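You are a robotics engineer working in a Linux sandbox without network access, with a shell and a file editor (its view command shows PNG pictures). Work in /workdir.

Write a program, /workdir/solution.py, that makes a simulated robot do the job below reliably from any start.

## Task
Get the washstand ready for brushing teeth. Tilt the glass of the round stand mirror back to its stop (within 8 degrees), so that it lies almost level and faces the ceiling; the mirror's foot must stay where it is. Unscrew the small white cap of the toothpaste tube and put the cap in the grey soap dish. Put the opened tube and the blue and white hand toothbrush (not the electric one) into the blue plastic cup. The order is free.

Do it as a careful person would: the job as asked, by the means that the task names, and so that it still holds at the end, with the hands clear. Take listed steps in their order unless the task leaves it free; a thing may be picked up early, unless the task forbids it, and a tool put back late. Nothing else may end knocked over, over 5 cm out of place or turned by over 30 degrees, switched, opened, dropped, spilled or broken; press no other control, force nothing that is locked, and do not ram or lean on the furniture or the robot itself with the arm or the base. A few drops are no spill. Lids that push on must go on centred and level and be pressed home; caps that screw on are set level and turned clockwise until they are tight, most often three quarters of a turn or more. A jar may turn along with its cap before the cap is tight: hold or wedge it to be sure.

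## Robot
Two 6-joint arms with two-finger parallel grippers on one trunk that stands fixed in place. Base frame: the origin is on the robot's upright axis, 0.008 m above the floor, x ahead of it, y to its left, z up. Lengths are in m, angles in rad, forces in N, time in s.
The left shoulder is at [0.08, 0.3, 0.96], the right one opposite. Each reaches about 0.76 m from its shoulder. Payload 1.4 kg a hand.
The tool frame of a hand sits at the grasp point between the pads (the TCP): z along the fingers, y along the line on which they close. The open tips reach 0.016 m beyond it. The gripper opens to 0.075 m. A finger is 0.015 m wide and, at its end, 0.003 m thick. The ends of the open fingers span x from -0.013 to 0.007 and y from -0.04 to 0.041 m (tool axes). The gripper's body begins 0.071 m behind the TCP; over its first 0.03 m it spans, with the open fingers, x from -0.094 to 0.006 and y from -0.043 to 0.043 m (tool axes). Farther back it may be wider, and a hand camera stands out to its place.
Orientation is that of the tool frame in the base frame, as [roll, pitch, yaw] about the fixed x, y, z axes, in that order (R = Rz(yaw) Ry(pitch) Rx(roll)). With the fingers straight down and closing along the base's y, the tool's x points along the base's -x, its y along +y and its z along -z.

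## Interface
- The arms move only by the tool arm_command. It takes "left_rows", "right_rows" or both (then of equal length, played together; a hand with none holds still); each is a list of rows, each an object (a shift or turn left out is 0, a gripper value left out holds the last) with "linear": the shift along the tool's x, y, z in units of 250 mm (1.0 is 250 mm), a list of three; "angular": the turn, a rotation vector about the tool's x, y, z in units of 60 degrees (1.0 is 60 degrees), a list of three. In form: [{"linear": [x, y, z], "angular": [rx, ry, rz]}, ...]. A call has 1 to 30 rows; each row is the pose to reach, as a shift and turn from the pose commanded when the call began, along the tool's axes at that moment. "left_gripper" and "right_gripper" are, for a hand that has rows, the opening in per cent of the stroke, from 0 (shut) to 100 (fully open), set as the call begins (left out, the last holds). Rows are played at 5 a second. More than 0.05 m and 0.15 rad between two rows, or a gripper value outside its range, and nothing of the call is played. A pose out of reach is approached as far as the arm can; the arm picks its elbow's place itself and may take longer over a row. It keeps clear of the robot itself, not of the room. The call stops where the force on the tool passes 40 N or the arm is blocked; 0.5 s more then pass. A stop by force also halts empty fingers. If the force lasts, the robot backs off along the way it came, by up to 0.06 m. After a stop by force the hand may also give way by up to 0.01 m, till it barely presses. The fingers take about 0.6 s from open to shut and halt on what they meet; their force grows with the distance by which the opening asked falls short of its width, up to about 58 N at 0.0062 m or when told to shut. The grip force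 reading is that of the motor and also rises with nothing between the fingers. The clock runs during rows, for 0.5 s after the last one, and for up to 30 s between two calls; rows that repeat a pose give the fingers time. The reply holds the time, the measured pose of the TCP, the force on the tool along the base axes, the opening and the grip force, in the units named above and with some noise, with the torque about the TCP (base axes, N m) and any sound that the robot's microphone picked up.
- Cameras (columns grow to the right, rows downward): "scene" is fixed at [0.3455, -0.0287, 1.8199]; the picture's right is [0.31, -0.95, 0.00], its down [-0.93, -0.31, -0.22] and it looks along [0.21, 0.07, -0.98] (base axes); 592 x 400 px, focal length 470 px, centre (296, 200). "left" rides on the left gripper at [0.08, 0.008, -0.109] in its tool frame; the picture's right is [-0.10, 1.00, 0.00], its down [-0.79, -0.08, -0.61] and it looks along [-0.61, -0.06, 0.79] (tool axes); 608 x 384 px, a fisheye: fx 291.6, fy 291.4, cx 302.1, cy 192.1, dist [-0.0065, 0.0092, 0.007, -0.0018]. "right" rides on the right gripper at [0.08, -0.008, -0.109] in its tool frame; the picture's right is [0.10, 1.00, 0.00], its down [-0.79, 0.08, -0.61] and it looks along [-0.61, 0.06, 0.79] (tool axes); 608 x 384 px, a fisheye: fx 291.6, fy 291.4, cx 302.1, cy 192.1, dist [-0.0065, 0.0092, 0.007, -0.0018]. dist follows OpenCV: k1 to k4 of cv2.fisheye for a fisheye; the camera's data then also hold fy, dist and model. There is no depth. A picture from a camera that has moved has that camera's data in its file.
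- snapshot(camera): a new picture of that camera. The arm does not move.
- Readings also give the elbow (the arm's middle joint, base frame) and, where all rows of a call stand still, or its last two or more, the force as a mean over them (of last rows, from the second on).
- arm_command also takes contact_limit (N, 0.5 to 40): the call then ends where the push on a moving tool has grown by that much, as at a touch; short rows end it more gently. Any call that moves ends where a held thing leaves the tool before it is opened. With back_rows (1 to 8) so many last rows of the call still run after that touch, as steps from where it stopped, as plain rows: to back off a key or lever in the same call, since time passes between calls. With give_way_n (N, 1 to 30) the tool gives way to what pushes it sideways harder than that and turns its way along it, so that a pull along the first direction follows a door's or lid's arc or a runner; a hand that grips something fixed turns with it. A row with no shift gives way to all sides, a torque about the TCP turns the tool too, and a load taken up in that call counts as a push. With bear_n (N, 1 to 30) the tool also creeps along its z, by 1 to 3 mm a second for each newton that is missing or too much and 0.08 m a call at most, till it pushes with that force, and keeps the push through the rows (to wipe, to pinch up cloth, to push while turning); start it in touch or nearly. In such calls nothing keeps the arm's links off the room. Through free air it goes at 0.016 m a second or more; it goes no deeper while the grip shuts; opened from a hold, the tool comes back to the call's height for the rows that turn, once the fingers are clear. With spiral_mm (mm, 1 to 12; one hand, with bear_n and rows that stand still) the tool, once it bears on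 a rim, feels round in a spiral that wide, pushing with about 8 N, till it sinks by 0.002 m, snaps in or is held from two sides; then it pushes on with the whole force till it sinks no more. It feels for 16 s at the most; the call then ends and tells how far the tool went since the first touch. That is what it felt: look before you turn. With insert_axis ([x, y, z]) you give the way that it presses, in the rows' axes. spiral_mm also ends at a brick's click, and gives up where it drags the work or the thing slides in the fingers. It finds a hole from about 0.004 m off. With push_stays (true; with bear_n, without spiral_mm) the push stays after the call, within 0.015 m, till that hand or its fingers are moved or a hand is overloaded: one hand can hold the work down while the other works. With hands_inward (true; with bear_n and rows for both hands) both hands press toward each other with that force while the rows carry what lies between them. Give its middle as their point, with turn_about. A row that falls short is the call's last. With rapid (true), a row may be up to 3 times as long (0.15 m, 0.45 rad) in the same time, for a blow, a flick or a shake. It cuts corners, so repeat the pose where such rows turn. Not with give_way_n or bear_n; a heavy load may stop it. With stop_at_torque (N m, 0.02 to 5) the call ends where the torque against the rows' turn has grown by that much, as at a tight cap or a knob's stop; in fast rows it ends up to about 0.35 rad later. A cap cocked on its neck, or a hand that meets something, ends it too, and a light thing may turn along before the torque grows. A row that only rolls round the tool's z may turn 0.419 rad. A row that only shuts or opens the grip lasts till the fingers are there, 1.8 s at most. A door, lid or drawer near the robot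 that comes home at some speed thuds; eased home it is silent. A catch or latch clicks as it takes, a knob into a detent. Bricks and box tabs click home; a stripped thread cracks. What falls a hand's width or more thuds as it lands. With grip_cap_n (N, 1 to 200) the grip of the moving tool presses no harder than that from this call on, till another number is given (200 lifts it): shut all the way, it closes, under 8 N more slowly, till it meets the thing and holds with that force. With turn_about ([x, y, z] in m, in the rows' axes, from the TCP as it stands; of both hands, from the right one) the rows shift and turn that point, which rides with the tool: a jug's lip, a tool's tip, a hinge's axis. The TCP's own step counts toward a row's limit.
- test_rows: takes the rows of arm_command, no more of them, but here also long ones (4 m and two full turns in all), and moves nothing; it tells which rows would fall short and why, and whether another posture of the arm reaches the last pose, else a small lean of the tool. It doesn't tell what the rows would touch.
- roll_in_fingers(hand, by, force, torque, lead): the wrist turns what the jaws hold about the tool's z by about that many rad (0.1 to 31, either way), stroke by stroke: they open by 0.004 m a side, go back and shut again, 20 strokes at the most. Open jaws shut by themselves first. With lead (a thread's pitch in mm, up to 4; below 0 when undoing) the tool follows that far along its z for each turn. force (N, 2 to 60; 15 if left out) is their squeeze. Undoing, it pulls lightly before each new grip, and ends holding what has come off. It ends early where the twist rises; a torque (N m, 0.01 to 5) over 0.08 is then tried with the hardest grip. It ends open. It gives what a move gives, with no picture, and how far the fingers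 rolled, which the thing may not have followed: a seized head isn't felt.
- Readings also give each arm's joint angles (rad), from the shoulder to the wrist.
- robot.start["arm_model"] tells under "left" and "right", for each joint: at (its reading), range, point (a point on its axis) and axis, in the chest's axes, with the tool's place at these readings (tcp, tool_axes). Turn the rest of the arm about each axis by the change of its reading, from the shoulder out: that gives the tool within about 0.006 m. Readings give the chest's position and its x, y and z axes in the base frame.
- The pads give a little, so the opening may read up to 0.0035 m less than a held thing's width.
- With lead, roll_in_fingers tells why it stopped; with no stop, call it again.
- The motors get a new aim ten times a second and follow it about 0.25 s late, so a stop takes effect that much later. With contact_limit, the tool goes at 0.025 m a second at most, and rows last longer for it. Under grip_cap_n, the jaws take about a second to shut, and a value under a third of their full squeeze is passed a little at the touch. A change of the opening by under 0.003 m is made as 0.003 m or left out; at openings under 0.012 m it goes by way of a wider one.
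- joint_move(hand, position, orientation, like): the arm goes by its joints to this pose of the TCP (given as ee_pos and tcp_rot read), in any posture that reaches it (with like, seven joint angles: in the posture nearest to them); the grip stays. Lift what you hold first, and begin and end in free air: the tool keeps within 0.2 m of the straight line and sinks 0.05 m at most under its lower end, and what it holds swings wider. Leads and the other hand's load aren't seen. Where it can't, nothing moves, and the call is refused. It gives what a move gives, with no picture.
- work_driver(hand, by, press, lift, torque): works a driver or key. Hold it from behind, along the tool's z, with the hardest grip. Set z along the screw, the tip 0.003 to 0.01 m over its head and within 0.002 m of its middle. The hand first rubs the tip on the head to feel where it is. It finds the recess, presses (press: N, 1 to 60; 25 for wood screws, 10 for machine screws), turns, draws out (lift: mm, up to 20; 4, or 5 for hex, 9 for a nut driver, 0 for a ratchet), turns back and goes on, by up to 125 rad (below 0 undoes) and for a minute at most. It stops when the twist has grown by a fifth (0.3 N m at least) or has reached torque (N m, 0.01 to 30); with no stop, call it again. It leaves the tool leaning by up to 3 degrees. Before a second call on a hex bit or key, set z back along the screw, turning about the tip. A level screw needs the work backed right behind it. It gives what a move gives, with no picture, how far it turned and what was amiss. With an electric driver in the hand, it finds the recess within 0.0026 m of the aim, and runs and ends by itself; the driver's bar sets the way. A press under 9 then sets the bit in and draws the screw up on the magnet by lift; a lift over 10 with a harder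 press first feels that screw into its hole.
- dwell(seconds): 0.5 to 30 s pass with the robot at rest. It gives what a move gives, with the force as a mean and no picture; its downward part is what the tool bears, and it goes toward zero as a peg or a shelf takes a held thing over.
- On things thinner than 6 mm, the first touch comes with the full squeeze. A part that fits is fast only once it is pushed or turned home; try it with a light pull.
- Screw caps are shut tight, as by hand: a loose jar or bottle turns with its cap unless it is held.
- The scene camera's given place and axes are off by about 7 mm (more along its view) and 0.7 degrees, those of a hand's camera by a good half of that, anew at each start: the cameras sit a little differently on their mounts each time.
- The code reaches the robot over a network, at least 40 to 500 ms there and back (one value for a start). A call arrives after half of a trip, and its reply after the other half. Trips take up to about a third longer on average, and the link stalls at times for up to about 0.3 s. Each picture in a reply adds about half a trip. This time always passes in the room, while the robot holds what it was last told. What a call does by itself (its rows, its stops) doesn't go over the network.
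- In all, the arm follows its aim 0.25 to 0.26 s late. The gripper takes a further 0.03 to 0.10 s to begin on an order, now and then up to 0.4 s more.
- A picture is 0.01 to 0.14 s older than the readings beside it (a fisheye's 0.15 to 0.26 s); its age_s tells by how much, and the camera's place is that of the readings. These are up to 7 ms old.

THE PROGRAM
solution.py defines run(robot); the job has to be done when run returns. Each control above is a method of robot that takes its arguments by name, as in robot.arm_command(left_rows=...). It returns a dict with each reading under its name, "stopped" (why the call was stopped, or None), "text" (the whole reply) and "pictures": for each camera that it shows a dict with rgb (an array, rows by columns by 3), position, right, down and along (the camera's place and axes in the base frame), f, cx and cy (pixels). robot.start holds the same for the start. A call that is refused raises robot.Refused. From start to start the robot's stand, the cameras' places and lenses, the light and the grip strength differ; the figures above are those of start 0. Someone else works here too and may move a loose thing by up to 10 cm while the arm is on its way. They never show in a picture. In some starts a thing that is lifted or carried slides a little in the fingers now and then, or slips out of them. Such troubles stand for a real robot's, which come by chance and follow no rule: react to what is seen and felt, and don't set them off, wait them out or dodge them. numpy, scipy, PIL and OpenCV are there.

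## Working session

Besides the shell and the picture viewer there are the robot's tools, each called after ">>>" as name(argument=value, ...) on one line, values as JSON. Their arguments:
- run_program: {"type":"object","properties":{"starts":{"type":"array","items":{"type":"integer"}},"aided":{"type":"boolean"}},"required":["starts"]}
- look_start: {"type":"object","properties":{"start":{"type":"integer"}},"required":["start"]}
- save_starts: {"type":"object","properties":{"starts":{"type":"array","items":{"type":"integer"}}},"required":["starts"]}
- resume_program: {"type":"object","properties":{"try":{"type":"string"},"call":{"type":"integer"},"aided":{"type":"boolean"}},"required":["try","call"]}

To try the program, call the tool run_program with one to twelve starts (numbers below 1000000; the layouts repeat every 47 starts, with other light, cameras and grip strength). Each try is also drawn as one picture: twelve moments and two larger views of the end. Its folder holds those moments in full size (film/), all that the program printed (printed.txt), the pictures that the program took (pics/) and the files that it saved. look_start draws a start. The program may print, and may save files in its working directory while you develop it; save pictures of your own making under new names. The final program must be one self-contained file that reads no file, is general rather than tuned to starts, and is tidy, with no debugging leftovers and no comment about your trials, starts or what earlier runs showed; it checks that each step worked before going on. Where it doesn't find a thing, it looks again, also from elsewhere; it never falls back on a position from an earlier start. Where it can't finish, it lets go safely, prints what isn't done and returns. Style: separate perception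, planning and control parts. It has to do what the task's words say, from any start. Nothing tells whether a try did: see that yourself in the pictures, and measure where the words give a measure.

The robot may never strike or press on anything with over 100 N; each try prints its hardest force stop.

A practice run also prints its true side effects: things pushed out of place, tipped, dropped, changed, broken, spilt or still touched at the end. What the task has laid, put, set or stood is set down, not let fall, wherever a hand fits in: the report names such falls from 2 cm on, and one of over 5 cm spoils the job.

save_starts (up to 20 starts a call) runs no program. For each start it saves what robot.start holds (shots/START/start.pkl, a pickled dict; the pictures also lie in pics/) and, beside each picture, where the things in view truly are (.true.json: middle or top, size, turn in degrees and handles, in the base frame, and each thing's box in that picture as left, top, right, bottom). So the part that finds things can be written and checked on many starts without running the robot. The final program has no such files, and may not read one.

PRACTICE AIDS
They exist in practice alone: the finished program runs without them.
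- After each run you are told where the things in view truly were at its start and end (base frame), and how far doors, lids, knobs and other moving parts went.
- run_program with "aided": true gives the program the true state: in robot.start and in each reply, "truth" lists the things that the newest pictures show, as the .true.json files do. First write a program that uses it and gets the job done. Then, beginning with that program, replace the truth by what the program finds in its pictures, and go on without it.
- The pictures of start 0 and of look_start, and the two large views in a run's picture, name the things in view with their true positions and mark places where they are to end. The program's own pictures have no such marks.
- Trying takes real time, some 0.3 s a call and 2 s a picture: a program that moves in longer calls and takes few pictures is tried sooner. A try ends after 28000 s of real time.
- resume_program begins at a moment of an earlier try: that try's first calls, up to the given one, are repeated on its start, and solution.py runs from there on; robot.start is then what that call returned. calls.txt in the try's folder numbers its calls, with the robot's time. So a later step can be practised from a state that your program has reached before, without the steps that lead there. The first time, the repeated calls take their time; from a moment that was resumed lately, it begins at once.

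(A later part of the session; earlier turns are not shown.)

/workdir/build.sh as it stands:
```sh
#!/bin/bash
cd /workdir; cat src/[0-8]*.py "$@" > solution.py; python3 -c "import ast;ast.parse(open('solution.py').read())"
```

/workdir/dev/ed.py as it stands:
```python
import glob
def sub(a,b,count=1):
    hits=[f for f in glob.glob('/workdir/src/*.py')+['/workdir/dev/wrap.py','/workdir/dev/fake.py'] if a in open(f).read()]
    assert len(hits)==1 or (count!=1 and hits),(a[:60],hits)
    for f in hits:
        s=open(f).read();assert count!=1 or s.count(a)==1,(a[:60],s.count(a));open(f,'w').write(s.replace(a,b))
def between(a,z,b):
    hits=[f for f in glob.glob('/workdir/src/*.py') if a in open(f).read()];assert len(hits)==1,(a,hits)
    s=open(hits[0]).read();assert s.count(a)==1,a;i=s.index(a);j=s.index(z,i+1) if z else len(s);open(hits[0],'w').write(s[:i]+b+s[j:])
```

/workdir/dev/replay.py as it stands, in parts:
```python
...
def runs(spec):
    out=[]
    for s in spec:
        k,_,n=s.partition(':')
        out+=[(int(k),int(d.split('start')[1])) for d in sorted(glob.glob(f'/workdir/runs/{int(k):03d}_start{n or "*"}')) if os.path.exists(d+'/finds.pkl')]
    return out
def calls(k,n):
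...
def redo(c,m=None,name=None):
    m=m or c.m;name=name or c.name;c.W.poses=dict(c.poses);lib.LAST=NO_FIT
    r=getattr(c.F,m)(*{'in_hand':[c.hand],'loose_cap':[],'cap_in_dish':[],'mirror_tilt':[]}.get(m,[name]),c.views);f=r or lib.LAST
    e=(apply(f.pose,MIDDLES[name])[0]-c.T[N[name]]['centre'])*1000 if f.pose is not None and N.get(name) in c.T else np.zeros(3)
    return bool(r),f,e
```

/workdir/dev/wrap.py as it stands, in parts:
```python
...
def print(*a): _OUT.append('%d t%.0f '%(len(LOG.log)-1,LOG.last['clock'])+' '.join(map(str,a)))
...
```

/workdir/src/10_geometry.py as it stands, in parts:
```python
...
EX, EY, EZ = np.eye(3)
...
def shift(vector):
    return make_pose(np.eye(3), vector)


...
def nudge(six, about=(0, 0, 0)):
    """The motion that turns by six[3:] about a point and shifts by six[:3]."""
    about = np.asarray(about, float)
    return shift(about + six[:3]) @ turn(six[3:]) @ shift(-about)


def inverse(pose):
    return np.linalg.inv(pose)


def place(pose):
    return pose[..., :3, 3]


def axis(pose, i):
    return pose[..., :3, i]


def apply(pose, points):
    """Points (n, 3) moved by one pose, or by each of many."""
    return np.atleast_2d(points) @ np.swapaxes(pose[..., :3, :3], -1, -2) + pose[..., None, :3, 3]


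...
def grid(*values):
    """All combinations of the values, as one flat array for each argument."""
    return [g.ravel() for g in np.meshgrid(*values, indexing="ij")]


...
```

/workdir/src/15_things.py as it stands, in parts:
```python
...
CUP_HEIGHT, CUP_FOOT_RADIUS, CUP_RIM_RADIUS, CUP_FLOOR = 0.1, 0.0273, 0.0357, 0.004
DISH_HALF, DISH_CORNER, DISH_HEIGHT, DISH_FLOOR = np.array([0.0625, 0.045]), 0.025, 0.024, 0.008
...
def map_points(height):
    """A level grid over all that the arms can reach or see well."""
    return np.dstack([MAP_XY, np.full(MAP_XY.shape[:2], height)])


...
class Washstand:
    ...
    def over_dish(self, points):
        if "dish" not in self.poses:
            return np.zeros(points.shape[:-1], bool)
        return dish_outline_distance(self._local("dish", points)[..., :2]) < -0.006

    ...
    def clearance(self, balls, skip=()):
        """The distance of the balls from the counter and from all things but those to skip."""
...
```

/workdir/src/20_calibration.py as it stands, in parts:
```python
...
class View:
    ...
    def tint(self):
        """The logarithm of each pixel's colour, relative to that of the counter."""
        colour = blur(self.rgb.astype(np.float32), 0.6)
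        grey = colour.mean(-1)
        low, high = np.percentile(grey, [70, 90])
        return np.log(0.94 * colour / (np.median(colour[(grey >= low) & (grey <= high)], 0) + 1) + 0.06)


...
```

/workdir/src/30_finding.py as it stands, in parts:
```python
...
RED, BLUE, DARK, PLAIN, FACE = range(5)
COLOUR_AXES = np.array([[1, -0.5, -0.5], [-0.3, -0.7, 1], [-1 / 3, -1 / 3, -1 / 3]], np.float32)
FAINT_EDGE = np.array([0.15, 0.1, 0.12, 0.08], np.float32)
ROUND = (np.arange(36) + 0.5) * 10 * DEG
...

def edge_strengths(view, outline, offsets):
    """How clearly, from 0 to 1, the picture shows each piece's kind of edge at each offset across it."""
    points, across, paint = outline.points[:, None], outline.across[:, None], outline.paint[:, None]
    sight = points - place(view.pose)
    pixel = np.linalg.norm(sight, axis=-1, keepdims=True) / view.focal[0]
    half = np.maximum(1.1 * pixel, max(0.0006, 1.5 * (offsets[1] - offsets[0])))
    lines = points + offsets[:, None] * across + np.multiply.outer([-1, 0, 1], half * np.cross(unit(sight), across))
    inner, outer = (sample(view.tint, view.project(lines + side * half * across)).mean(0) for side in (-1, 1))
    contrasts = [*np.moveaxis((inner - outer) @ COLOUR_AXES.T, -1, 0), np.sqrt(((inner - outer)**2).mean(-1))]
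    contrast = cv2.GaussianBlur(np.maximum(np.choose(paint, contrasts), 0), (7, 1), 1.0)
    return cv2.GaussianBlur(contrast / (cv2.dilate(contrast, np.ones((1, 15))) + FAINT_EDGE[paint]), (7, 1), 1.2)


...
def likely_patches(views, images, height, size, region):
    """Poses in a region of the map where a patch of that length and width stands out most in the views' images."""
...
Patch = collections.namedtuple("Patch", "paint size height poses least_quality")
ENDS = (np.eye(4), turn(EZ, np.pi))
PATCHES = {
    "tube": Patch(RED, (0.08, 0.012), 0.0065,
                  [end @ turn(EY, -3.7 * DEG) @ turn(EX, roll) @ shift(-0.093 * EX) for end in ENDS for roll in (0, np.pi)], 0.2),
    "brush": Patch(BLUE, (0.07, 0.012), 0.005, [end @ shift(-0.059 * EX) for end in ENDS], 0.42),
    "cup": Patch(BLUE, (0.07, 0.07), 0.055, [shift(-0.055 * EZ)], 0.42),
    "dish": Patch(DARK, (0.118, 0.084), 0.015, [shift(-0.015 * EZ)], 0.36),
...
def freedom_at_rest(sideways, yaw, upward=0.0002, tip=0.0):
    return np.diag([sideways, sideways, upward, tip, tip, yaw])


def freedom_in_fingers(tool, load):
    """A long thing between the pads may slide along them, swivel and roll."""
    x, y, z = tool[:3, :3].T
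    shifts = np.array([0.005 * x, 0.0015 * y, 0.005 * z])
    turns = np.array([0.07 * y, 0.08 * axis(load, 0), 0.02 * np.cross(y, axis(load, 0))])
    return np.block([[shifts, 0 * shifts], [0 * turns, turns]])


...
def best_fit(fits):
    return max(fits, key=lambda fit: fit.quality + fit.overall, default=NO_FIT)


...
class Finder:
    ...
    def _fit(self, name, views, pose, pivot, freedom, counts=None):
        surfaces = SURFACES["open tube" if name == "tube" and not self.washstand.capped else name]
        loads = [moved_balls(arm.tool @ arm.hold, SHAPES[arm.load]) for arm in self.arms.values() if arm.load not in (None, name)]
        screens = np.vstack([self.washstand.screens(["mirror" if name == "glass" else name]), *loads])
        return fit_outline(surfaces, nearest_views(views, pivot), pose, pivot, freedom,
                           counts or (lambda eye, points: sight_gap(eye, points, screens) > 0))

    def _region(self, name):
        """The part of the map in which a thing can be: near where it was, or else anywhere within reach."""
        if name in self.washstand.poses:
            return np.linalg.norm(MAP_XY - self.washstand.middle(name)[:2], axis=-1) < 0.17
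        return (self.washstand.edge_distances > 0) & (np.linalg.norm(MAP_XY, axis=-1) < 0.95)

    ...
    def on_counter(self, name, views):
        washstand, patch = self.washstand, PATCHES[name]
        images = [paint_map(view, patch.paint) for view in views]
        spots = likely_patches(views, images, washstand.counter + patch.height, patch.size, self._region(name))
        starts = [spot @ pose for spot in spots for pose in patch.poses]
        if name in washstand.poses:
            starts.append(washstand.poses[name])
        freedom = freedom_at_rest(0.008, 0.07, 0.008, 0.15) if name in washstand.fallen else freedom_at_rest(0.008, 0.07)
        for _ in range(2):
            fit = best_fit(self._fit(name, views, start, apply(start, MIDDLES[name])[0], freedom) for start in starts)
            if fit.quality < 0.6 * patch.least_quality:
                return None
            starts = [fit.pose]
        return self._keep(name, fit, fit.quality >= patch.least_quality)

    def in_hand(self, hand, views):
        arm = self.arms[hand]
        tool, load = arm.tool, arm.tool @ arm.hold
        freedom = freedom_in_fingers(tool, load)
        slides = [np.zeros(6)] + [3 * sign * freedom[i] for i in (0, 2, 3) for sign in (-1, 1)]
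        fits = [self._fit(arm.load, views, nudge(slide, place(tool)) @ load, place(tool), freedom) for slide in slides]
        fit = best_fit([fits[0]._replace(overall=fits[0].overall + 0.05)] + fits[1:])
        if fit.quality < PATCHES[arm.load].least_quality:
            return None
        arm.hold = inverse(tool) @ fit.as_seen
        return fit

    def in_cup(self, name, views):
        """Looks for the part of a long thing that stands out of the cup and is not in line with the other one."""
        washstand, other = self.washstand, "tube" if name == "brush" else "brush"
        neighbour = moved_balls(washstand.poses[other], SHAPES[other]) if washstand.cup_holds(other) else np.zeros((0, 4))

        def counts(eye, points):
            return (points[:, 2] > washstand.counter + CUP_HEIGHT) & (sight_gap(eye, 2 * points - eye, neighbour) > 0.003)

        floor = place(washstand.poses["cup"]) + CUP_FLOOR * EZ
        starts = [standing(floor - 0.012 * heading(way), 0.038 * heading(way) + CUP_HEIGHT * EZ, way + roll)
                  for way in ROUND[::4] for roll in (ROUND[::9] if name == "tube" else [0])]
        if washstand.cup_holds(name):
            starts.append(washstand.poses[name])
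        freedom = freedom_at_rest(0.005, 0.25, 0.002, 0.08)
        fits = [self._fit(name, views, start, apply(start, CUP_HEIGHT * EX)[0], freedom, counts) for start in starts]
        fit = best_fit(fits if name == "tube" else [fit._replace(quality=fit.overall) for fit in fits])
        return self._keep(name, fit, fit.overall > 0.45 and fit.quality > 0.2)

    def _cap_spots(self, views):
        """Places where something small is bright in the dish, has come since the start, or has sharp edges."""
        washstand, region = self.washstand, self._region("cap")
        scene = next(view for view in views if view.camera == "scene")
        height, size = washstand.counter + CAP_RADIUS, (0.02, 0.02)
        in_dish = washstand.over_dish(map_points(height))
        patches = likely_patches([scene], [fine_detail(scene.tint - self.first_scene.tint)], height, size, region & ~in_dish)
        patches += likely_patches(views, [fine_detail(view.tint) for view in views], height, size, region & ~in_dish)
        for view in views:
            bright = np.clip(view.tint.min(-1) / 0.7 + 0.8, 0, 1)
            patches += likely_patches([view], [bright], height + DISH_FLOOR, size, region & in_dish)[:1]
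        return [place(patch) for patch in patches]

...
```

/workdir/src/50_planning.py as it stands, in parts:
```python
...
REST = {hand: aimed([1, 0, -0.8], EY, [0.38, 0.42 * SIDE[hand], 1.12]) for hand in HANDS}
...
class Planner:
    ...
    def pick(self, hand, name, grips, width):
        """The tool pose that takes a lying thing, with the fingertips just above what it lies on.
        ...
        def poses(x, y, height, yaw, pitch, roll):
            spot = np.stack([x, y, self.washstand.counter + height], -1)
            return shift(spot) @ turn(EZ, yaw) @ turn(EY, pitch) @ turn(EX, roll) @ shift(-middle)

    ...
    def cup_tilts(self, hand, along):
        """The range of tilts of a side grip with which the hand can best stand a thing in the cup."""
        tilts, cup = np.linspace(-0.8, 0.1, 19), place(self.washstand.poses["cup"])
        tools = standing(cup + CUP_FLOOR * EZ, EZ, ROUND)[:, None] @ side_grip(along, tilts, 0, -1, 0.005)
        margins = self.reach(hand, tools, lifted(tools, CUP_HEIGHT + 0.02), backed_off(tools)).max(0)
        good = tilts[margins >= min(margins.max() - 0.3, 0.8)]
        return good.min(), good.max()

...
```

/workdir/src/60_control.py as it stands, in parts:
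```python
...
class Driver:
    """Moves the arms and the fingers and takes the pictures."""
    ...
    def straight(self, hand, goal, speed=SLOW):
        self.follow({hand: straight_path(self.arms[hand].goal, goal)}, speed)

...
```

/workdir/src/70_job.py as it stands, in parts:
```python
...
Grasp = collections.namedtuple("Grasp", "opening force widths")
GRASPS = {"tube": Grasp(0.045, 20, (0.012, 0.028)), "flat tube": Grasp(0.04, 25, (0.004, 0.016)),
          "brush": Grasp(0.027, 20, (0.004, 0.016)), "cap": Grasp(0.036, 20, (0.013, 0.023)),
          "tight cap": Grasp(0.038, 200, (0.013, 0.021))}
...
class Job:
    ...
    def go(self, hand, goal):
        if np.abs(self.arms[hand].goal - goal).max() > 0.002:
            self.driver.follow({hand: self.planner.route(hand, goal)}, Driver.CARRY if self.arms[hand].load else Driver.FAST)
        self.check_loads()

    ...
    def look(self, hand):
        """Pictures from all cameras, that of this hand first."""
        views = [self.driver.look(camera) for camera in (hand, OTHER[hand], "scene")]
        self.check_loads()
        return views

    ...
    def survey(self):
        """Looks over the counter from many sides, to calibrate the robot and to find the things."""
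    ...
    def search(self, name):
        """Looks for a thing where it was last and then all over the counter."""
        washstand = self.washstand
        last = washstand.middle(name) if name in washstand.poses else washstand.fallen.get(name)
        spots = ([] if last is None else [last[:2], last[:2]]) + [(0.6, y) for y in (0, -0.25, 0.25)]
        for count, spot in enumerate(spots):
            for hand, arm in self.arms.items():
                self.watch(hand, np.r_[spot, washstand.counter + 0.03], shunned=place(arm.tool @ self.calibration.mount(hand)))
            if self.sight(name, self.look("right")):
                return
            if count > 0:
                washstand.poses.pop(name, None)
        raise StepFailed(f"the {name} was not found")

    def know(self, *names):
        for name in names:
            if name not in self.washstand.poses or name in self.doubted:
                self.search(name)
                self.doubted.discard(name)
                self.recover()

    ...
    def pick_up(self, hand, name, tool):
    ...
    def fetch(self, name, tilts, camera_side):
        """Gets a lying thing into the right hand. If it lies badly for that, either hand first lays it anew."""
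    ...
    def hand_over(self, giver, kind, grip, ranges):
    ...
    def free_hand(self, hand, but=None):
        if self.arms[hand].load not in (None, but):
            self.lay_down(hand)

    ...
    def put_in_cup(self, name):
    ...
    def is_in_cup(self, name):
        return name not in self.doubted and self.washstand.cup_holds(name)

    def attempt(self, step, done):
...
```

View /workdir/pics/z.png

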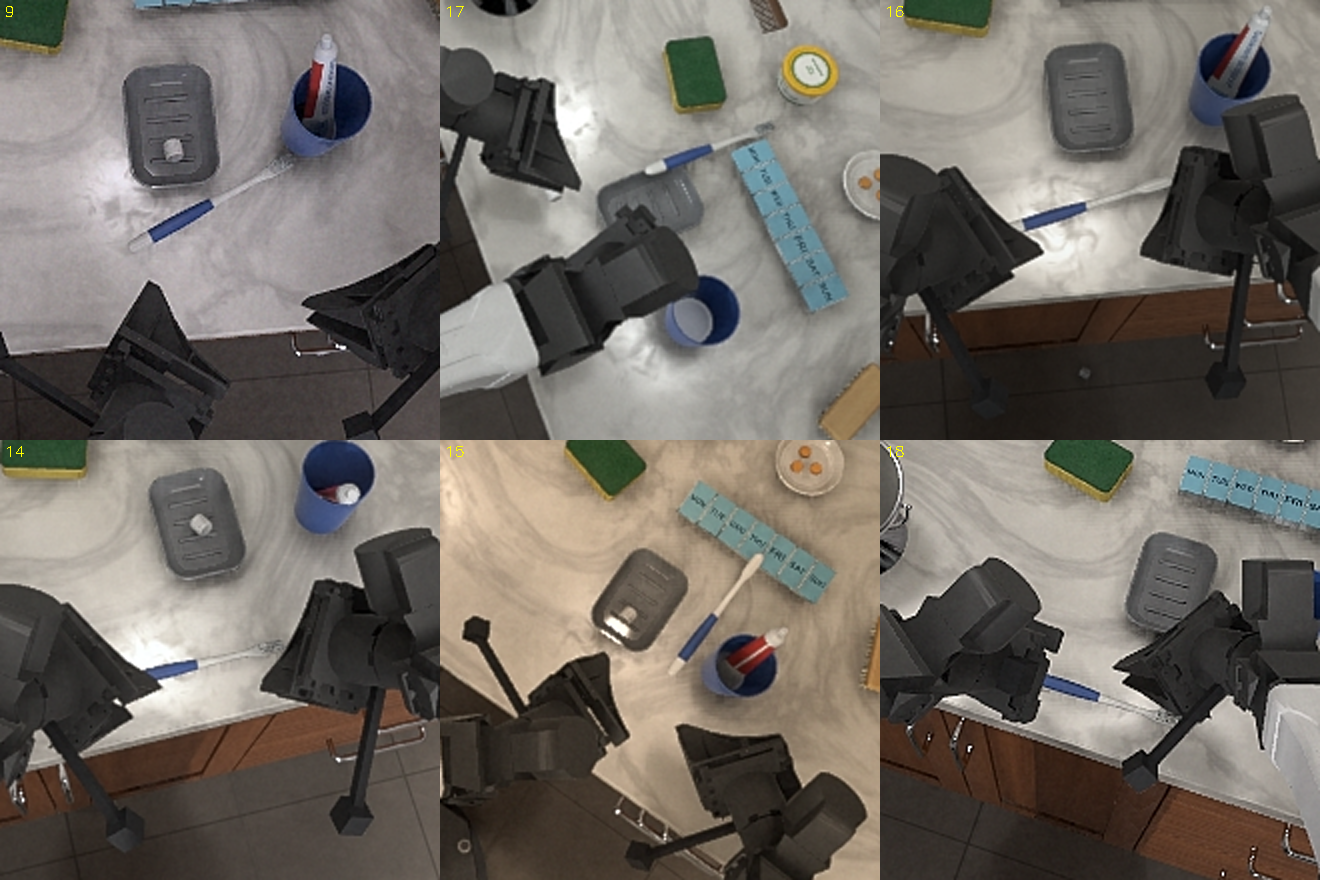

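```bash
cd /workdir && for d in runs/00[89]* runs/010*; do echo ${d#runs/} $(grep "in_hand tube" $d/out.txt | awk '{print $NF}') '|' $(grep "in_hand brush" $d/out.txt | awk '{print $NF}'); done
cat > dev/ex4.py <<'E'
def _do(s):
    s.survey();W=s.washstand
    def carry(hand,name):
        a=s.arms[hand];g=a.goal
        for i in range(6):
            s.driver.straight(hand,shift([0.0,0.1*(i%2==0),0.04*(i%2==0)])@g,Driver.CARRY);s.finder.in_hand(hand,s.look(hand))
            H=a.hold;al=-place(H)@axis(H,0);print('HOLD %.1f'%(1000*al),(apply(H,al*EX)[0]*1000).round(1),axis(H,0).round(2),a.width)
    def deep():
        s.know('brush');s.free_hand('left');s.free_hand('right');s.know('brush')
        s.pick_up('left','brush',s.planner.pick('left','brush',[(0.04,0.05),(0.3,0.9),(-1,1)],0.035))
        s.hand_over('left','brush',upright_grip,[(0.115,0.125),s.planner.cup_tilts('right',0.115),(-0.5,3.5)])
        s.go('left',REST['left']);print('DEEP');carry('right','brush');s.put_in_cup('brush')
    GRASPS['brush']=Grasp(0.035,20,(0.004,0.02))
    s.attempt(deep,lambda:s.is_in_cup('brush'))
    def tube():
        s.fetch('tube',(0,0.8),1);s.go('left',REST['left']);print('TUBE');carry('right','tube');done.append(1)
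    done=[];s.attempt(tube,lambda:done)
    return []
Job.do=_do
E
./build.sh dev/wrap.py dev/ex4.py
```

```text
008_start0 2.9 2.3 2.4 3.2 2.4 4.8 2.7 2.8 1.0 2.4 | 2.0 3.8
008_start3 6.4 3.1 4.4 6.2 1.7 4.7 5.1 6.7 3.8 7.5 | 1.7 5.2
008_start5 2.6 1.3 3.8 5.9 1.9 4.0 4.9 3.7 4.1 5.0 | 2.7 2.7
009_start10 2.3 2.8 2.4 5.0 1.2 5.3 5.0 4.8 4.6 5.4 | 4.2 3.1
009_start11 3.5 4.3 2.4 2.3 0.5 4.6 4.4 3.0 5.1 3.9 | 3.4 3.9
009_start12 3.4 3.2 2.2 2.1 1.5 5.0 5.3 4.6 2.9 3.1 | 2.6 5.0
009_start13 2.5 2.0 2.7 6.5 2.3 6.7 5.9 2.5 4.5 5.7 | 3.2 4.5
009_start14 2.2 3.0 1.9 3.5 1.1 2.7 3.2 4.1 3.3 3.6 | 2.3 3.4
009_start6 32.5 3.3 2.7 5.8 0.8 4.1 3.5 4.3 4.8 4.7 | 2.0 4.1 3.8
009_start7 2.1 1.8 3.5 5.5 2.0 5.5 4.6 3.1 3.0 6.0 | 2.8 4.2
009_start8 2.6 2.3 2.3 3.6 1.9 5.8 5.3 2.7 5.2 3.3 | 3.4 3.0
009_start9 3.3 2.1 2.3 2.7 3.1 5.3 4.0 3.3 4.4 8.8 | 3.3 3.7 3.6 2.3
010_start10 3.3 4.7 1.2 2.2 2.6 1.3 3.3 2.4 4.4 4.2 2.9 | 4.5 4.5 0.0 0.0
010_start15 4.2 5.0 2.2 1.4 2.2 0.8 2.2 3.0 3.6 2.9 1.6 7.5 7.6 | 3.6
010_start16 2.5 1.8 2.9 2.0 2.2 2.2 7.6 1.8 2.6 3.3 2.4 2.8 9.3 3.0 | 4.7 4.1 5.5
010_start17 2.2 8.6 | 2.9
010_start18 2.8 | 4.6 2.6
010_start19 4.7 4.4 1.6 2.2 5.6 2.7 4.3 3.9 2.6 2.9 3.9 | 8.6 2.1 0.0
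```

>>> run_program(starts=[9,14,16,17], aided=true)

```text
start 9: the program ran to its end; ended at 444 s after 243 calls; force stops 0; side effects: toothpaste is still touched; picture: runs/011_start9/film.png
truly, at the start (base frame, m): tilting mirror glass middle [0.644, 0.226, 0.906], turned to 0.0 degrees (shut 0.0, open 80.0); spare toothbrush middle [0.564, -0.11, 0.796], turned -87.0 degrees; plastic cup middle [0.714, -0.281, 0.838], turned -177.0 degrees; toothpaste tube middle [0.639, -0.042, 0.793], turned 171.0 degrees; stand mirror middle [0.644, 0.226, 0.847], turned -177.0 degrees; toothpaste tube cap middle [0.627, -0.119, 0.798], turned 171.0 degrees; soap dish middle [0.716, -0.141, 0.8], turned -177.0 degrees; right top drawer middle [0.752, -0.428, 0.64], slid to 0.0 (shut 0.0, open 0.38)
truly, at the end (base frame, m): tilting mirror glass middle [0.644, 0.226, 0.906], turned to 0.0 degrees (shut 0.0, open 80.0); spare toothbrush middle [0.722, -0.257, 0.874], turned 64.0 degrees; plastic cup middle [0.715, -0.281, 0.838], turned -177.0 degrees; toothpaste tube middle [0.639, -0.041, 0.821], turned 166.0 degrees; toothpaste tube cap middle [0.62, -0.116, 0.83], turned 166.0 degrees; soap dish middle [0.716, -0.141, 0.8], turned -177.0 degrees; sponge middle [0.837, 0.007, 0.804]; monday lid middle [0.862, -0.122, 0.813], turned to -0.0 degrees (shut 0.0, open 115.0); tuesday lid middle [0.864, -0.152, 0.813], turned to -0.0 degrees (shut 0.0, open 115.0); wednesday lid middle [0.866, -0.182, 0.813], turned to -0.0 degrees (shut 0.0, open 115.0); thursday lid middle [0.867, -0.212, 0.813], turned to -0.0 degrees (shut 0.0, open 115.0); weekly pill box middle [0.87, -0.211, 0.8], turned -177.0 degrees; friday lid middle [0.869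, -0.242, 0.813], turned to -0.0 degrees (shut 0.0, open 115.0); saturday lid middle [0.871, -0.272, 0.813], turned to -0.0 degrees (shut 0.0, open 115.0); stand mirror middle [0.644, 0.226, 0.847], turned -177.0 degrees; sunday lid middle [0.873, -0.302, 0.813], turned to -0.0 degrees (shut 0.0, open 115.0)
truly, parts that move: tilting mirror glass turns from 0 (shut) to 80 (open) degrees: 0 at the start, 0 to 0 on the way, 0 at the end; right top drawer slides from 0 (shut) to 380 (open) mm: 0 at the start, 0 to 0 on the way, 0 at the end; monday lid turns from 0 (shut) to 115 (open) degrees: -0 at the start, -0 to -0 on the way, -0 at the end; sunday lid turns from 0 (shut) to 115 (open) degrees: -0 at the start, -0 to -0 on the way, -0 at the end; saturday lid turns from 0 (shut) to 115 (open) degrees: -0 at the start, -0 to -0 on the way, -0 at the end; friday lid turns from 0 (shut) to 115 (open) degrees: -0 at the start, -0 to -0 on the way, -0 at the end; thursday lid turns from 0 (shut) to 115 (open) degrees: -0 at the start, -0 to -0 on the way, -0 at the end; wednesday lid turns from 0 (shut) to 115 (open) degrees: -0 at the start, -0 to -0 on the way, -0 at the end
2 setbacks; 243 t443 The washstand is ready.

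start 14: the program ran to its end; ended at 313 s after 171 calls; force stops 0; side effects: toothpaste is still touched; picture: runs/011_start14/film.png
truly, at the start (base frame, m): tilting mirror glass middle [0.564, 0.255, 0.898], turned to 0.0 degrees (shut 0.0, open 80.0); spare toothbrush middle [0.496, -0.083, 0.788], turned -84.0 degrees; plastic cup middle [0.653, -0.248, 0.83], turned -174.0 degrees; toothpaste tube middle [0.569, -0.012, 0.785], turned 173.0 degrees; stand mirror middle [0.564, 0.255, 0.839], turned -174.0 degrees; toothpaste tube cap middle [0.56, -0.09, 0.79], turned 173.0 degrees; soap dish middle [0.649, -0.108, 0.792], turned -174.0 degrees; right top drawer middle [0.695, -0.394, 0.632], slid to 0.0 (shut 0.0, open 0.38); nail brush middle [0.796, -0.385, 0.797], turned -154.0 degrees; sunday lid middle [0.812, -0.263, 0.806], turned to -0.0 degrees (shut 0.0, open 115.0); saturday lid middle [0.809, -0.233, 0.806], turned to -0.0 degrees (shut 0.0, open 115.0); friday lid middle [0.806, -0.203, 0.806], turned to -0.0 degrees (shut 0.0, open 115.0); thursday lid middle [0.803, -0.174, 0.806], turned to -0.0 degrees (shut 0.0, open 115.0); electric toothbrush middle [0.834, 0.345, 0.795], turned -74.0 degrees; weekly pill box middle [0.806, -0.173, 0.792], turned -174.0 degrees; wednesday lid middle [0.8, -0.144, 0.806], turned to -0.0 degrees (shut 0.0, open 115.0)
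truly, at the end (base frame, m): tilting mirror glass middle [0.564, 0.255, 0.898], turned to 0.0 degrees (shut 0.0, open 80.0); spare toothbrush middle [0.662, -0.222, 0.875], turned 63.0 degrees; plastic cup middle [0.653, -0.248, 0.83], turned -174.0 degrees; toothpaste tube middle [0.568, -0.013, 0.826], turned 170.0 degrees; toothpaste tube cap middle [0.555, -0.09, 0.834], turned 170.0 degrees; soap dish middle [0.649, -0.108, 0.792], turned -174.0 degrees; sponge middle [0.765, 0.044, 0.796]; monday lid middle [0.794, -0.084, 0.806], turned to -0.0 degrees (shut 0.0, open 115.0); tuesday lid middle [0.797, -0.114, 0.806], turned to -0.0 degrees (shut 0.0, open 115.0); wednesday lid middle [0.8, -0.144, 0.806], turned to -0.0 degrees (shut 0.0, open 115.0); thursday lid middle [0.803, -0.174, 0.806], turned to -0.0 degrees (shut 0.0, open 115.0); weekly pill box middle [0.806, -0.173, 0.792], turned -174.0 degrees; friday lid middle [0.806, -0.203, 0.806], turned to -0.0 degrees (shut 0.0, open 115.0); saturday lid middle [0.809, -0.233, 0.806], turned to -0.0 degrees (shut 0.0, open 115.0); stand mirror middle [0.564, 0.255, 0.839], turned -174.0 degrees; sunday lid middle [0.812, -0.263, 0.806], turned to -0.0 degrees (shut 0.0, open 115.0)
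truly, parts that move: tilting mirror glass turns from 0 (shut) to 80 (open) degrees: 0 at the start, 0 to 0 on the way, 0 at the end; right top drawer slides from 0 (shut) to 380 (open) mm: 0 at the start, 0 to 0 on the way, 0 at the end; sunday lid turns from 0 (shut) to 115 (open) degrees: -0 at the start, -0 to -0 on the way, -0 at the end; saturday lid turns from 0 (shut) to 115 (open) degrees: -0 at the start, -0 to -0 on the way, -0 at the end; friday lid turns from 0 (shut) to 115 (open) degrees: -0 at the start, -0 to -0 on the way, -0 at the end; thursday lid turns from 0 (shut) to 115 (open) degrees: -0 at the start, -0 to -0 on the way, -0 at the end; wednesday lid turns from 0 (shut) to 115 (open) degrees: -0 at the start, -0 to -0 on the way, -0 at the end; monday lid turns from 0 (shut) to 115 (open) degrees: -0 at the start, -0 to -0 on the way, -0 at the end
1 setbacks; 171 t311 The washstand is ready.

start 16: the program ran to its end; ended at 278 s after 161 calls; force stops 0; side effects: toothpaste is still touched; picture: runs/011_start16/film.png
truly, at the start (base frame, m): tilting mirror glass middle [0.595, 0.211, 0.89], turned to 0.0 degrees (shut 0.0, open 80.0); spare toothbrush middle [0.476, -0.112, 0.78], turned -93.0 degrees; plastic cup middle [0.605, -0.3, 0.822], turned 177.0 degrees; toothpaste tube middle [0.559, -0.054, 0.778], turned 164.0 degrees; stand mirror middle [0.595, 0.211, 0.831], turned 177.0 degrees; toothpaste tube cap middle [0.538, -0.129, 0.783], turned 164.0 degrees; soap dish middle [0.623, -0.161, 0.784], turned 177.0 degrees; right top drawer middle [0.624, -0.451, 0.624], slid to 0.0 (shut 0.0, open 0.38); sunday lid middle [0.76, -0.339, 0.798], turned to -0.0 degrees (shut 0.0, open 115.0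); nail brush middle [0.726, -0.457, 0.789], turned -163.0 degrees; saturday lid middle [0.762, -0.309, 0.798], turned to -0.0 degrees (shut 0.0, open 115.0); friday lid middle [0.763, -0.279, 0.798], turned to -0.0 degrees (shut 0.0, open 115.0); thursday lid middle [0.765, -0.249, 0.798], turned to -0.0 degrees (shut 0.0, open 115.0); weekly pill box middle [0.768, -0.25, 0.784], turned 177.0 degrees; wednesday lid middle [0.767, -0.219, 0.798], turned to -0.0 degrees (shut 0.0, open 115.0); tuesday lid middle [0.769, -0.19, 0.798], turned to -0.0 degrees (shut 0.0, open 115.0)
truly, at the end (base frame, m): tilting mirror glass middle [0.595, 0.211, 0.89], turned to 0.0 degrees (shut 0.0, open 80.0); spare toothbrush middle [0.628, -0.29, 0.859], turned 18.0 degrees; plastic cup middle [0.605, -0.3, 0.822], turned 177.0 degrees; toothpaste tube middle [0.555, -0.058, 0.809], turned 164.0 degrees; toothpaste tube cap middle [0.535, -0.126, 0.844], turned 164.0 degrees; soap dish middle [0.623, -0.161, 0.784], turned 177.0 degrees; sponge middle [0.761, -0.029, 0.788]; monday lid middle [0.77, -0.16, 0.798], turned to -0.0 degrees (shut 0.0, open 115.0); tuesday lid middle [0.769, -0.19, 0.798], turned to -0.0 degrees (shut 0.0, open 115.0); wednesday lid middle [0.767, -0.219, 0.798], turned to -0.0 degrees (shut 0.0, open 115.0); thursday lid middle [0.765, -0.249, 0.798], turned to -0.0 degrees (shut 0.0, open 115.0); weekly pill box middle [0.768, -0.25, 0.784], turned 177.0 degrees; friday lid middle [0.763, -0.279, 0.798], turned to -0.0 degrees (shut 0.0, open 115.0); saturday lid middle [0.762, -0.309, 0.798], turned to -0.0 degrees (shut 0.0, open 115.0); stand mirror middle [0.595, 0.211, 0.831], turned 177.0 degrees; sunday lid middle [0.76, -0.339, 0.798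], turned to -0.0 degrees (shut 0.0, open 115.0)
truly, parts that move: tilting mirror glass turns from 0 (shut) to 80 (open) degrees: 0 at the start, 0 to 0 on the way, 0 at the end; right top drawer slides from 0 (shut) to 380 (open) mm: 0 at the start, 0 to 0 on the way, 0 at the end; sunday lid turns from 0 (shut) to 115 (open) degrees: -0 at the start, -0 to -0 on the way, -0 at the end; saturday lid turns from 0 (shut) to 115 (open) degrees: -0 at the start, -0 to -0 on the way, -0 at the end; friday lid turns from 0 (shut) to 115 (open) degrees: -0 at the start, -0 to -0 on the way, -0 at the end; thursday lid turns from 0 (shut) to 115 (open) degrees: -0 at the start, -0 to -0 on the way, -0 at the end; wednesday lid turns from 0 (shut) to 115 (open) degrees: -0 at the start, -0 to -0 on the way, -0 at the end; tuesday lid turns from 0 (shut) to 115 (open) degrees: -0 at the start, -0 to -0 on the way, -0 at the end
0 setbacks; 161 t277 The washstand is ready.

start 17: the program ran to its end; ended at 301 s after 155 calls; force stops 0; side effects: toothpaste is still touched; picture: runs/011_start17/film.png
truly, at the start (base frame, m): tilting mirror glass middle [0.612, 0.145, 0.9], turned to 0.0 degrees (shut 0.0, open 80.0); spare toothbrush middle [0.482, -0.174, 0.79], turned -95.0 degrees; plastic cup middle [0.605, -0.366, 0.832], turned 175.0 degrees; toothpaste tube middle [0.567, -0.118, 0.788], turned 162.0 degrees; toothpaste tube cap middle [0.543, -0.193, 0.793], turned 162.0 degrees; soap dish middle [0.628, -0.228, 0.794], turned 175.0 degrees; stand mirror middle [0.612, 0.145, 0.841], turned 175.0 degrees; friday lid middle [0.764, -0.351, 0.808], turned to -0.0 degrees (shut 0.0, open 115.0); thursday lid middle [0.766, -0.321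, 0.808], turned to -0.0 degrees (shut 0.0, open 115.0); saturday lid middle [0.761, -0.381, 0.808], turned to -0.0 degrees (shut 0.0, open 115.0); wednesday lid middle [0.769, -0.291, 0.808], turned to -0.0 degrees (shut 0.0, open 115.0); weekly pill box middle [0.769, -0.321, 0.794], turned 175.0 degrees; sunday lid middle [0.758, -0.411, 0.808], turned to -0.0 degrees (shut 0.0, open 115.0); tuesday lid middle [0.772, -0.261, 0.808], turned to -0.0 degrees (shut 0.0, open 115.0); monday lid middle [0.775, -0.231, 0.808], turned to -0.0 degrees (shut 0.0, open 115.0); right top drawer middle [0.619, -0.517, 0.634], slid to 0.0 (shut 0.0, open 0.38)
truly, at the end (base frame, m): tilting mirror glass middle [0.612, 0.145, 0.9], turned to 0.0 degrees (shut 0.0, open 80.0); spare toothbrush middle [0.587, -0.34, 0.876], turned 124.0 degrees; plastic cup middle [0.605, -0.366, 0.832], turned 175.0 degrees; toothpaste tube middle [0.562, -0.118, 0.829], turned 164.0 degrees; toothpaste tube cap middle [0.54, -0.193, 0.836], turned 164.0 degrees; soap dish middle [0.628, -0.228, 0.794], turned 175.0 degrees; sponge middle [0.77, -0.1, 0.798]; monday lid middle [0.775, -0.231, 0.808], turned to -0.0 degrees (shut 0.0, open 115.0); tuesday lid middle [0.772, -0.261, 0.808], turned to -0.0 degrees (shut 0.0, open 115.0); wednesday lid middle [0.769, -0.291, 0.808], turned to -0.0 degrees (shut 0.0, open 115.0); thursday lid middle [0.766, -0.321, 0.808], turned to -0.0 degrees (shut 0.0, open 115.0); weekly pill box middle [0.769, -0.321, 0.794], turned 175.0 degrees; friday lid middle [0.764, -0.351, 0.808], turned to -0.0 degrees (shut 0.0, open 115.0); saturday lid middle [0.761, -0.381, 0.808], turned to -0.0 degrees (shut 0.0, open 115.0); stand mirror middle [0.612, 0.145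, 0.841], turned 175.0 degrees; sunday lid middle [0.758, -0.411, 0.808], turned to -0.0 degrees (shut 0.0, open 115.0)
truly, parts that move: tilting mirror glass turns from 0 (shut) to 80 (open) degrees: 0 at the start, 0 to 0 on the way, 0 at the end; friday lid turns from 0 (shut) to 115 (open) degrees: -0 at the start, -0 to -0 on the way, -0 at the end; thursday lid turns from 0 (shut) to 115 (open) degrees: -0 at the start, -0 to -0 on the way, -0 at the end; saturday lid turns from 0 (shut) to 115 (open) degrees: -0 at the start, -0 to -0 on the way, -0 at the end; wednesday lid turns from 0 (shut) to 115 (open) degrees: -0 at the start, -0 to -0 on the way, -0 at the end; sunday lid turns from 0 (shut) to 115 (open) degrees: -0 at the start, -0 to -0 on the way, -0 at the end; tuesday lid turns from 0 (shut) to 115 (open) degrees: -0 at the start, -0 to -0 on the way, -0 at the end; monday lid turns from 0 (shut) to 115 (open) degrees: -0 at the start, -0 to -0 on the way, -0 at the end
0 setbacks; 155 t300 The washstand is ready.
```

```bash
cd /workdir && for n in 9 14 16 17; do echo == $n; grep -E "Setback| NO |HOLD|DEEP|TUBE|grip" runs/011_start$n/out.txt | sed 's/ off .*//; s/\(grip [a-z]*\).* w /\1 /; s/  */ /g; s/^[0-9]* t[0-9]* //' | cut -c1-100; done
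```

```text
== 9
grip left 0.014 16.3
Setback: a move ended early: stopped in row 8 (left hand): the held thing left the tool; the command
grip left 0.0141 16.8
Setback: a move ended early: stopped in row 6 (left hand): the held thing left the tool; the command
grip left 0.0141 16.7
grip right 0.0061 44.1
DEEP
HOLD 117.0 [0.2 0.9 2.2] [-1. 0.02 0.07] 0.0061
HOLD 116.7 [0.3 0.9 3.2] [-1. 0.02 0.09] 0.0061
HOLD 117.1 [0.2 1. 2.2] [-1. 0.02 0.07] 0.0061
HOLD 117.0 [0.3 1. 2.8] [-1. 0.02 0.08] 0.0061
HOLD 117.1 [0.1 0.9 1.9] [-1. 0.02 0.06] 0.0061
HOLD 117.0 [0.2 0.9 2.7] [-1. 0.02 0.08] 0.0061
grip right 0.019 17.0
TUBE
HOLD 128.1 [ 6.5 -0.6 5.9] [ 0.67 -0.02 -0.74] 0.0188
HOLD 130.5 [ 6.7 -0.4 5.9] [ 0.66 -0.02 -0.75] 0.0188
HOLD 128.6 [ 6.3 -0.2 5.8] [ 0.68 -0.02 -0.74] 0.0188
HOLD 130.6 [ 6.5 -0.3 5.8] [ 0.66 -0.02 -0.75] 0.0188
HOLD 129.7 [ 6.4 -0.3 5.7] [ 0.67 -0.02 -0.75] 0.0188
HOLD 130.8 [ 6.5 -0.3 5.8] [ 0.66 -0.02 -0.75] 0.0188
== 14
Setback: the brush has moved
grip left 0.0143 16.9
in_hand brush NO 0.38/0.58 [ 0.515 -0.172 0.821] err [-1. -0. -4.]
grip right 0.0064 52.3
DEEP
HOLD 119.8 [0.1 1.1 3. ] [-1. 0.02 0.02] 0.0064
HOLD 119.5 [0.4 1.1 4.8] [-1. 0.02 0.07] 0.0064
HOLD 119.8 [0.1 1.2 3. ] [-1. 0.02 0.03] 0.0064
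HOLD 119.6 [0.1 1.2 3.7] [-1. 0.02 0.03] 0.0064
HOLD 119.7 [0.1 1.3 3. ] [-1. 0.02 0.02] 0.0064
HOLD 119.8 [0.1 1.2 3.2] [-1. 0.02 0.03] 0.0064
grip right 0.0205 16.4
TUBE
HOLD 124.0 [5.2 0.4 4.9] [ 0.69 0.05 -0.72] 0.0202
HOLD 125.8 [5.3 0.4 5.1] [ 0.69 0.05 -0.72] 0.0202
HOLD 123.8 [5.6 0.3 5.1] [ 0.68 0.05 -0.74] 0.0202
HOLD 125.8 [5.4 0.4 5.2] [ 0.69 0.05 -0.72] 0.0202
HOLD 123.8 [5.7 0.3 5.2] [ 0.67 0.05 -0.74] 0.0202
HOLD 125.7 [5.4 0.4 5.1] [ 0.69 0.05 -0.73] 0.0202
== 16
grip left 0.0143 17.1
grip right 0.0062 47.3
DEEP
HOLD 119.0 [-0. 1.1 1.6] [-1. 0.02 -0.03] 0.0066
HOLD 118.6 [0. 1.4 3. ] [-1. 0.02 -0.01] 0.0066
HOLD 118.8 [-0. 1.1 1.9] [-1. 0.02 -0.03] 0.0066
HOLD 118.8 [-0. 1.5 2.5] [-1. 0.02 -0.02] 0.0066
HOLD 118.9 [-0. 1.1 1.7] [-1. 0.02 -0.03] 0.0066
HOLD 118.3 [0. 1.4 3.9] [-1. 0.02 -0. ] 0.0066
grip right 0.02 16.5
TUBE
HOLD 124.3 [ 2.4 -0.2 1.6] [ 0.56 0.01 -0.83] 0.02
HOLD 125.5 [3. 0.3 2. ] [ 0.55 0. -0.83] 0.02
HOLD 123.9 [ 2.7 -0.3 1.8] [ 0.56 0.01 -0.83] 0.02
HOLD 125.7 [3. 0.3 2. ] [ 0.56 0.01 -0.83] 0.02
HOLD 124.5 [ 2.9 -0.3 1.9] [ 0.56 0.02 -0.83] 0.02
HOLD 125.7 [3.2 0.2 2.1] [ 0.55 0.01 -0.83] 0.02
== 17
grip left 0.014 15.3
grip right 0.0094 34.7
DEEP
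HOLD 117.0 [ 0.6 0.2 -0.7] [-0.75 -0. -0.66] 0.0094
HOLD 116.4 [ 2.2 0.2 -2.4] [-0.73 -0. -0.68] 0.0094
HOLD 116.9 [ 0.8 -0. -0.9] [-0.75 -0.01 -0.66] 0.009
HOLD 116.4 [ 2.3 0.1 -2.5] [-0.74 -0. -0.68] 0.0094
HOLD 116.9 [ 0.9 0.2 -1.1] [-0.75 -0. -0.66] 0.0094
HOLD 116.5 [ 2.2 0. -2.4] [-0.74 -0. -0.68] 0.0094
grip right 0.0202 15.7
TUBE
HOLD 125.9 [4.7 0.4 9.6] [ 0.9 -0.02 -0.44] 0.0202
HOLD 125.3 [4.5 0.5 9.1] [ 0.9 -0.02 -0.44] 0.0202
HOLD 125.3 [4.5 0.5 9. ] [ 0.9 -0.02 -0.44] 0.0202
HOLD 125.4 [4.5 0.6 9.1] [ 0.9 -0.02 -0.44] 0.0202
HOLD 125.6 [4.6 0.5 9.3] [ 0.9 -0.02 -0.44] 0.0202
HOLD 125.3 [4.5 0.6 9. ] [ 0.9 -0.02 -0.45] 0.0202
```

```bash
cd /workdir/dev && cat > evalfind.py <<'E'
from replay import *
import collections as C, multiprocessing as mp
def one(kn):
    R=[]
    for c in calls(*kn):
        if ONLY and c.m+c.name not in ONLY and c.m not in ONLY and not (c.m in('in_cup','mirror_tilt') and 'neg' in ONLY): continue
        ok,f,e=redo(c);e=e-([0,0,-3] if c.name=='brush' else 0);R.append(((c.m,c.name),kn,c.i,ok,f.quality,f.overall,np.linalg.norm(e)))
        if c.m=='in_cup' and ok and (not ONLY or 'neg' in ONLY):
            c.poses.pop(c.name,None);c.W.fallen[c.name]=c.true
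            ok,f,e=redo(c,'on_counter');R.append((('NEG',c.name),kn,c.i,ok,f.quality,f.overall,np.linalg.norm(e)))
        if c.m=='mirror_tilt' and (not ONLY or 'neg' in ONLY):
            for m,nm in(('loose_cap','cap'),('in_cup','tube'),('in_cup','brush')):
                ok,f,e=redo(c,m,nm);R.append((('NEG'+m,nm),kn,c.i,ok,f.quality,f.overall,np.linalg.norm(e)))
    return R
ONLY=[a for a in sys.argv[1:] if not a[0].isdigit()]
cv2.setNumThreads(0)
with mp.Pool(2,maxtasksperchild=1) as p: R=sum(p.map(one,runs([a for a in sys.argv[1:] if a[0].isdigit()]),1),[])
for key in sorted({r[0] for r in R}):
    X=[r for r in R if r[0]==key];neg=key[0].startswith('NEG');A=np.array([r[4:] for r in X if neg or (r[3] and r[6]<12)] or [[0,0,0]])
    print(*key,len(X),'q',np.percentile(A[:,0],[0,10,50,100]).round(2),'o',np.percentile(A[:,1],[0,50,100]).round(2),'' if neg else 'e %s'%np.percentile(A[:,2],[50,90,100]).round(1),
      *['\n      %s %d %s %.2f/%.2f e%.0f'%r[1:] for r in X if (r[3] if neg else not r[3] or r[6]>12)][:5])
E
cat > /tmp/e.py <<'E'
import sys;sys.path.insert(0,'/workdir/dev')
from ed import *
sub('COLOUR_AXES = np.array([[1, -0.5, -0.5], [-0.3, -0.7, 1], [-1 / 3, -1 / 3, -1 / 3]], np.float32)\n','')
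sub('*np.moveaxis((inner - outer) @ COLOUR_AXES.T, -1, 0), ','*(hues(inner) - hues(outer)), ')
sub('def edge_strengths(','''def hues(tint):
    """How red, how blue and how dark a tint is."""
    red, green, blue = np.moveaxis(tint, -1, 0)
    return np.array([np.maximum(red - green - np.abs(blue - green), 0), np.maximum(blue - green - 0.05, 0), -tint.mean(-1)])


def edge_strengths(''')
between('        spots = likely_patches(views, images, washstand.counter + patch.height','        for _ in range(2):','''        fallen = name in washstand.fallen
        starts = [spot @ pose for rise in (FALLEN_HEIGHTS if fallen else [0]) for spot in
                  likely_patches(views, images, washstand.counter + patch.height + rise, patch.size, self._region(name))
                  for pose in patch.poses]
        if name in washstand.poses:
            starts.append(washstand.poses[name])
        freedom = freedom_at_rest(0.008, 0.07, 0.008, 0.2) if fallen else freedom_at_rest(0.008, 0.07)
''')
sub('ENDS = (np.eye(4)','FALLEN_HEIGHTS = (0, DISH_HEIGHT / 2, DISH_HEIGHT, CUP_HEIGHT / 2, CUP_HEIGHT)\nENDS = (np.eye(4)')
between('    def in_hand(self','    def in_cup','''    def in_hand(self, hand, views):
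        """Looks for a load near its known hold, and then for one that has slid or swivelled far."""
        arm = self.arms[hand]
        tool, load = arm.tool, arm.tool @ arm.hold
        freedom = freedom_in_fingers(tool, load)
        near = [nudge(3 * sign * freedom[i], place(tool)) @ load for i in (0, 2, 3) for sign in (-1, 1)]
        far = [nudge(np.r_[0, 0, 0, swivel * axis(tool, 1)], place(tool)) @ load @ shift(slide * EX)
               for swivel, slide in zip(*grid(np.linspace(-1.5, 1.5, 13), np.linspace(-0.06, 0.06, 7)))]
        fit = self._fit(arm.load, views, load, place(tool), freedom)
        fit = fit._replace(overall=fit.overall + 0.05)
        for starts in (near, far):
            fit = best_fit([fit] + [self._fit(arm.load, views, start, place(tool), freedom) for start in starts])
            if fit.quality + fit.overall > PATCHES[arm.load].least_quality + 0.55:
                break
        if fit.quality + fit.overall < PATCHES[arm.load].least_quality + 0.4:
            return None
        arm.hold = inverse(tool) @ fit.as_seen
        return fit

''')
sub('''        washstand, region = self.washstand, self._region("cap")
''','''        washstand = self.washstand
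''')
sub('''        in_dish = washstand.over_dish(map_points(height))
''','''        in_dish, region = washstand.over_dish(map_points(height)), self._region("cap")
        region &= washstand.clearance(np.dstack([map_points(height), 0 * region])[:, :, None], ("cap", "dish", "counter")) > 0.006
''')
E
python3 /tmp/e.py; export OMP_NUM_THREADS=1 OPENBLAS_NUM_THREADS=1; time python3 evalfind.py 8 9:6 9:9 9:10 10:10 10:15 10:16 10:17 10:19 11:14
```

```text
NEG brush 8 q [0.28 0.29 0.31 0.45] o [0.27 0.36 0.5 ]  
      (8, 5) 306 True 0.45/0.50 e896
NEG tube 9 q [0.09 0.09 0.16 0.3 ] o [0.22 0.29 0.48]  
      (8, 5) 198 True 0.26/0.33 e23 
      (9, 9) 206 True 0.30/0.48 e815
NEGin_cup brush 11 q [0.33 0.35 0.37 0.4 ] o [0.33 0.37 0.4 ] 
NEGin_cup tube 11 q [0. 0. 0. 0.] o [0.34 0.42 0.48] 
NEGloose_cap cap 11 q [0.33 0.43 0.46 0.53] o [0.33 0.46 0.53]  
      (9, 9) 45 True 0.52/0.52 e50 
      (10, 15) 40 True 0.53/0.53 e43
in_cup brush 8 q [0.51 0.54 0.6  0.7 ] o [0.51 0.6  0.7 ] e [ 7.1 10.3 11.3]
in_cup tube 9 q [0.42 0.46 0.53 0.68] o [0.51 0.57 0.69] e [2.3 5.1 5.7]
in_hand brush 37 q [0.35 0.58 0.64 0.68] o [0.56 0.64 0.69] e [3.6 6.6 7.6] 
      (10, 10) 300 False 0.25/0.47 e15 
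      (10, 10) 307 False 0.23/0.44 e16
in_hand tube 118 q [0.28 0.39 0.46 0.68] o [0.45 0.54 0.69] e [1.7 4.9 6. ]
loose_cap cap 11 q [0.65 0.66 0.68 0.71] o [0.65 0.68 0.71] e [2.3 4.8 5.3] 
      (8, 0) 145 True 0.50/0.50 e162 
      (10, 16) 203 False 0.43/0.43 e215
mirror_tilt glass 11 q [0.66 0.67 0.72 0.75] o [0.66 0.72 0.75] e [0. 0. 0.]
on_counter brush 47 q [0.56 0.64 0.66 0.69] o [0.48 0.58 0.68] e [1.8 5.5 9.1]
on_counter cup 88 q [0.47 0.59 0.64 0.7 ] o [0.47 0.64 0.7 ] e [1.9 4.1 6.5] 
      (10, 10) 321 False 0.20/0.20 e20 
      (10, 10) 327 False 0.17/0.17 e29 
      (10, 10) 331 False 0.19/0.19 e20 
      (10, 10) 335 False 0.27/0.27 e20 
      (10, 10) 339 False 0.17/0.17 e20
on_counter dish 31 q [0.49 0.53 0.57 0.7 ] o [0.49 0.57 0.7 ] e [2.3 5.2 6.7]
on_counter mirror 23 q [0.43 0.47 0.52 0.58] o [0.43 0.52 0.58] e [2.  4.7 7.2]
on_counter tube 41 q [0.33 0.37 0.42 0.7 ] o [0.42 0.45 0.64] e [2.3 5.2 6. ] 
      (10, 10) 256 False 0.19/0.32 e436
real	3m27.314s
user	6m40.131s
sys	0m8.963s
```

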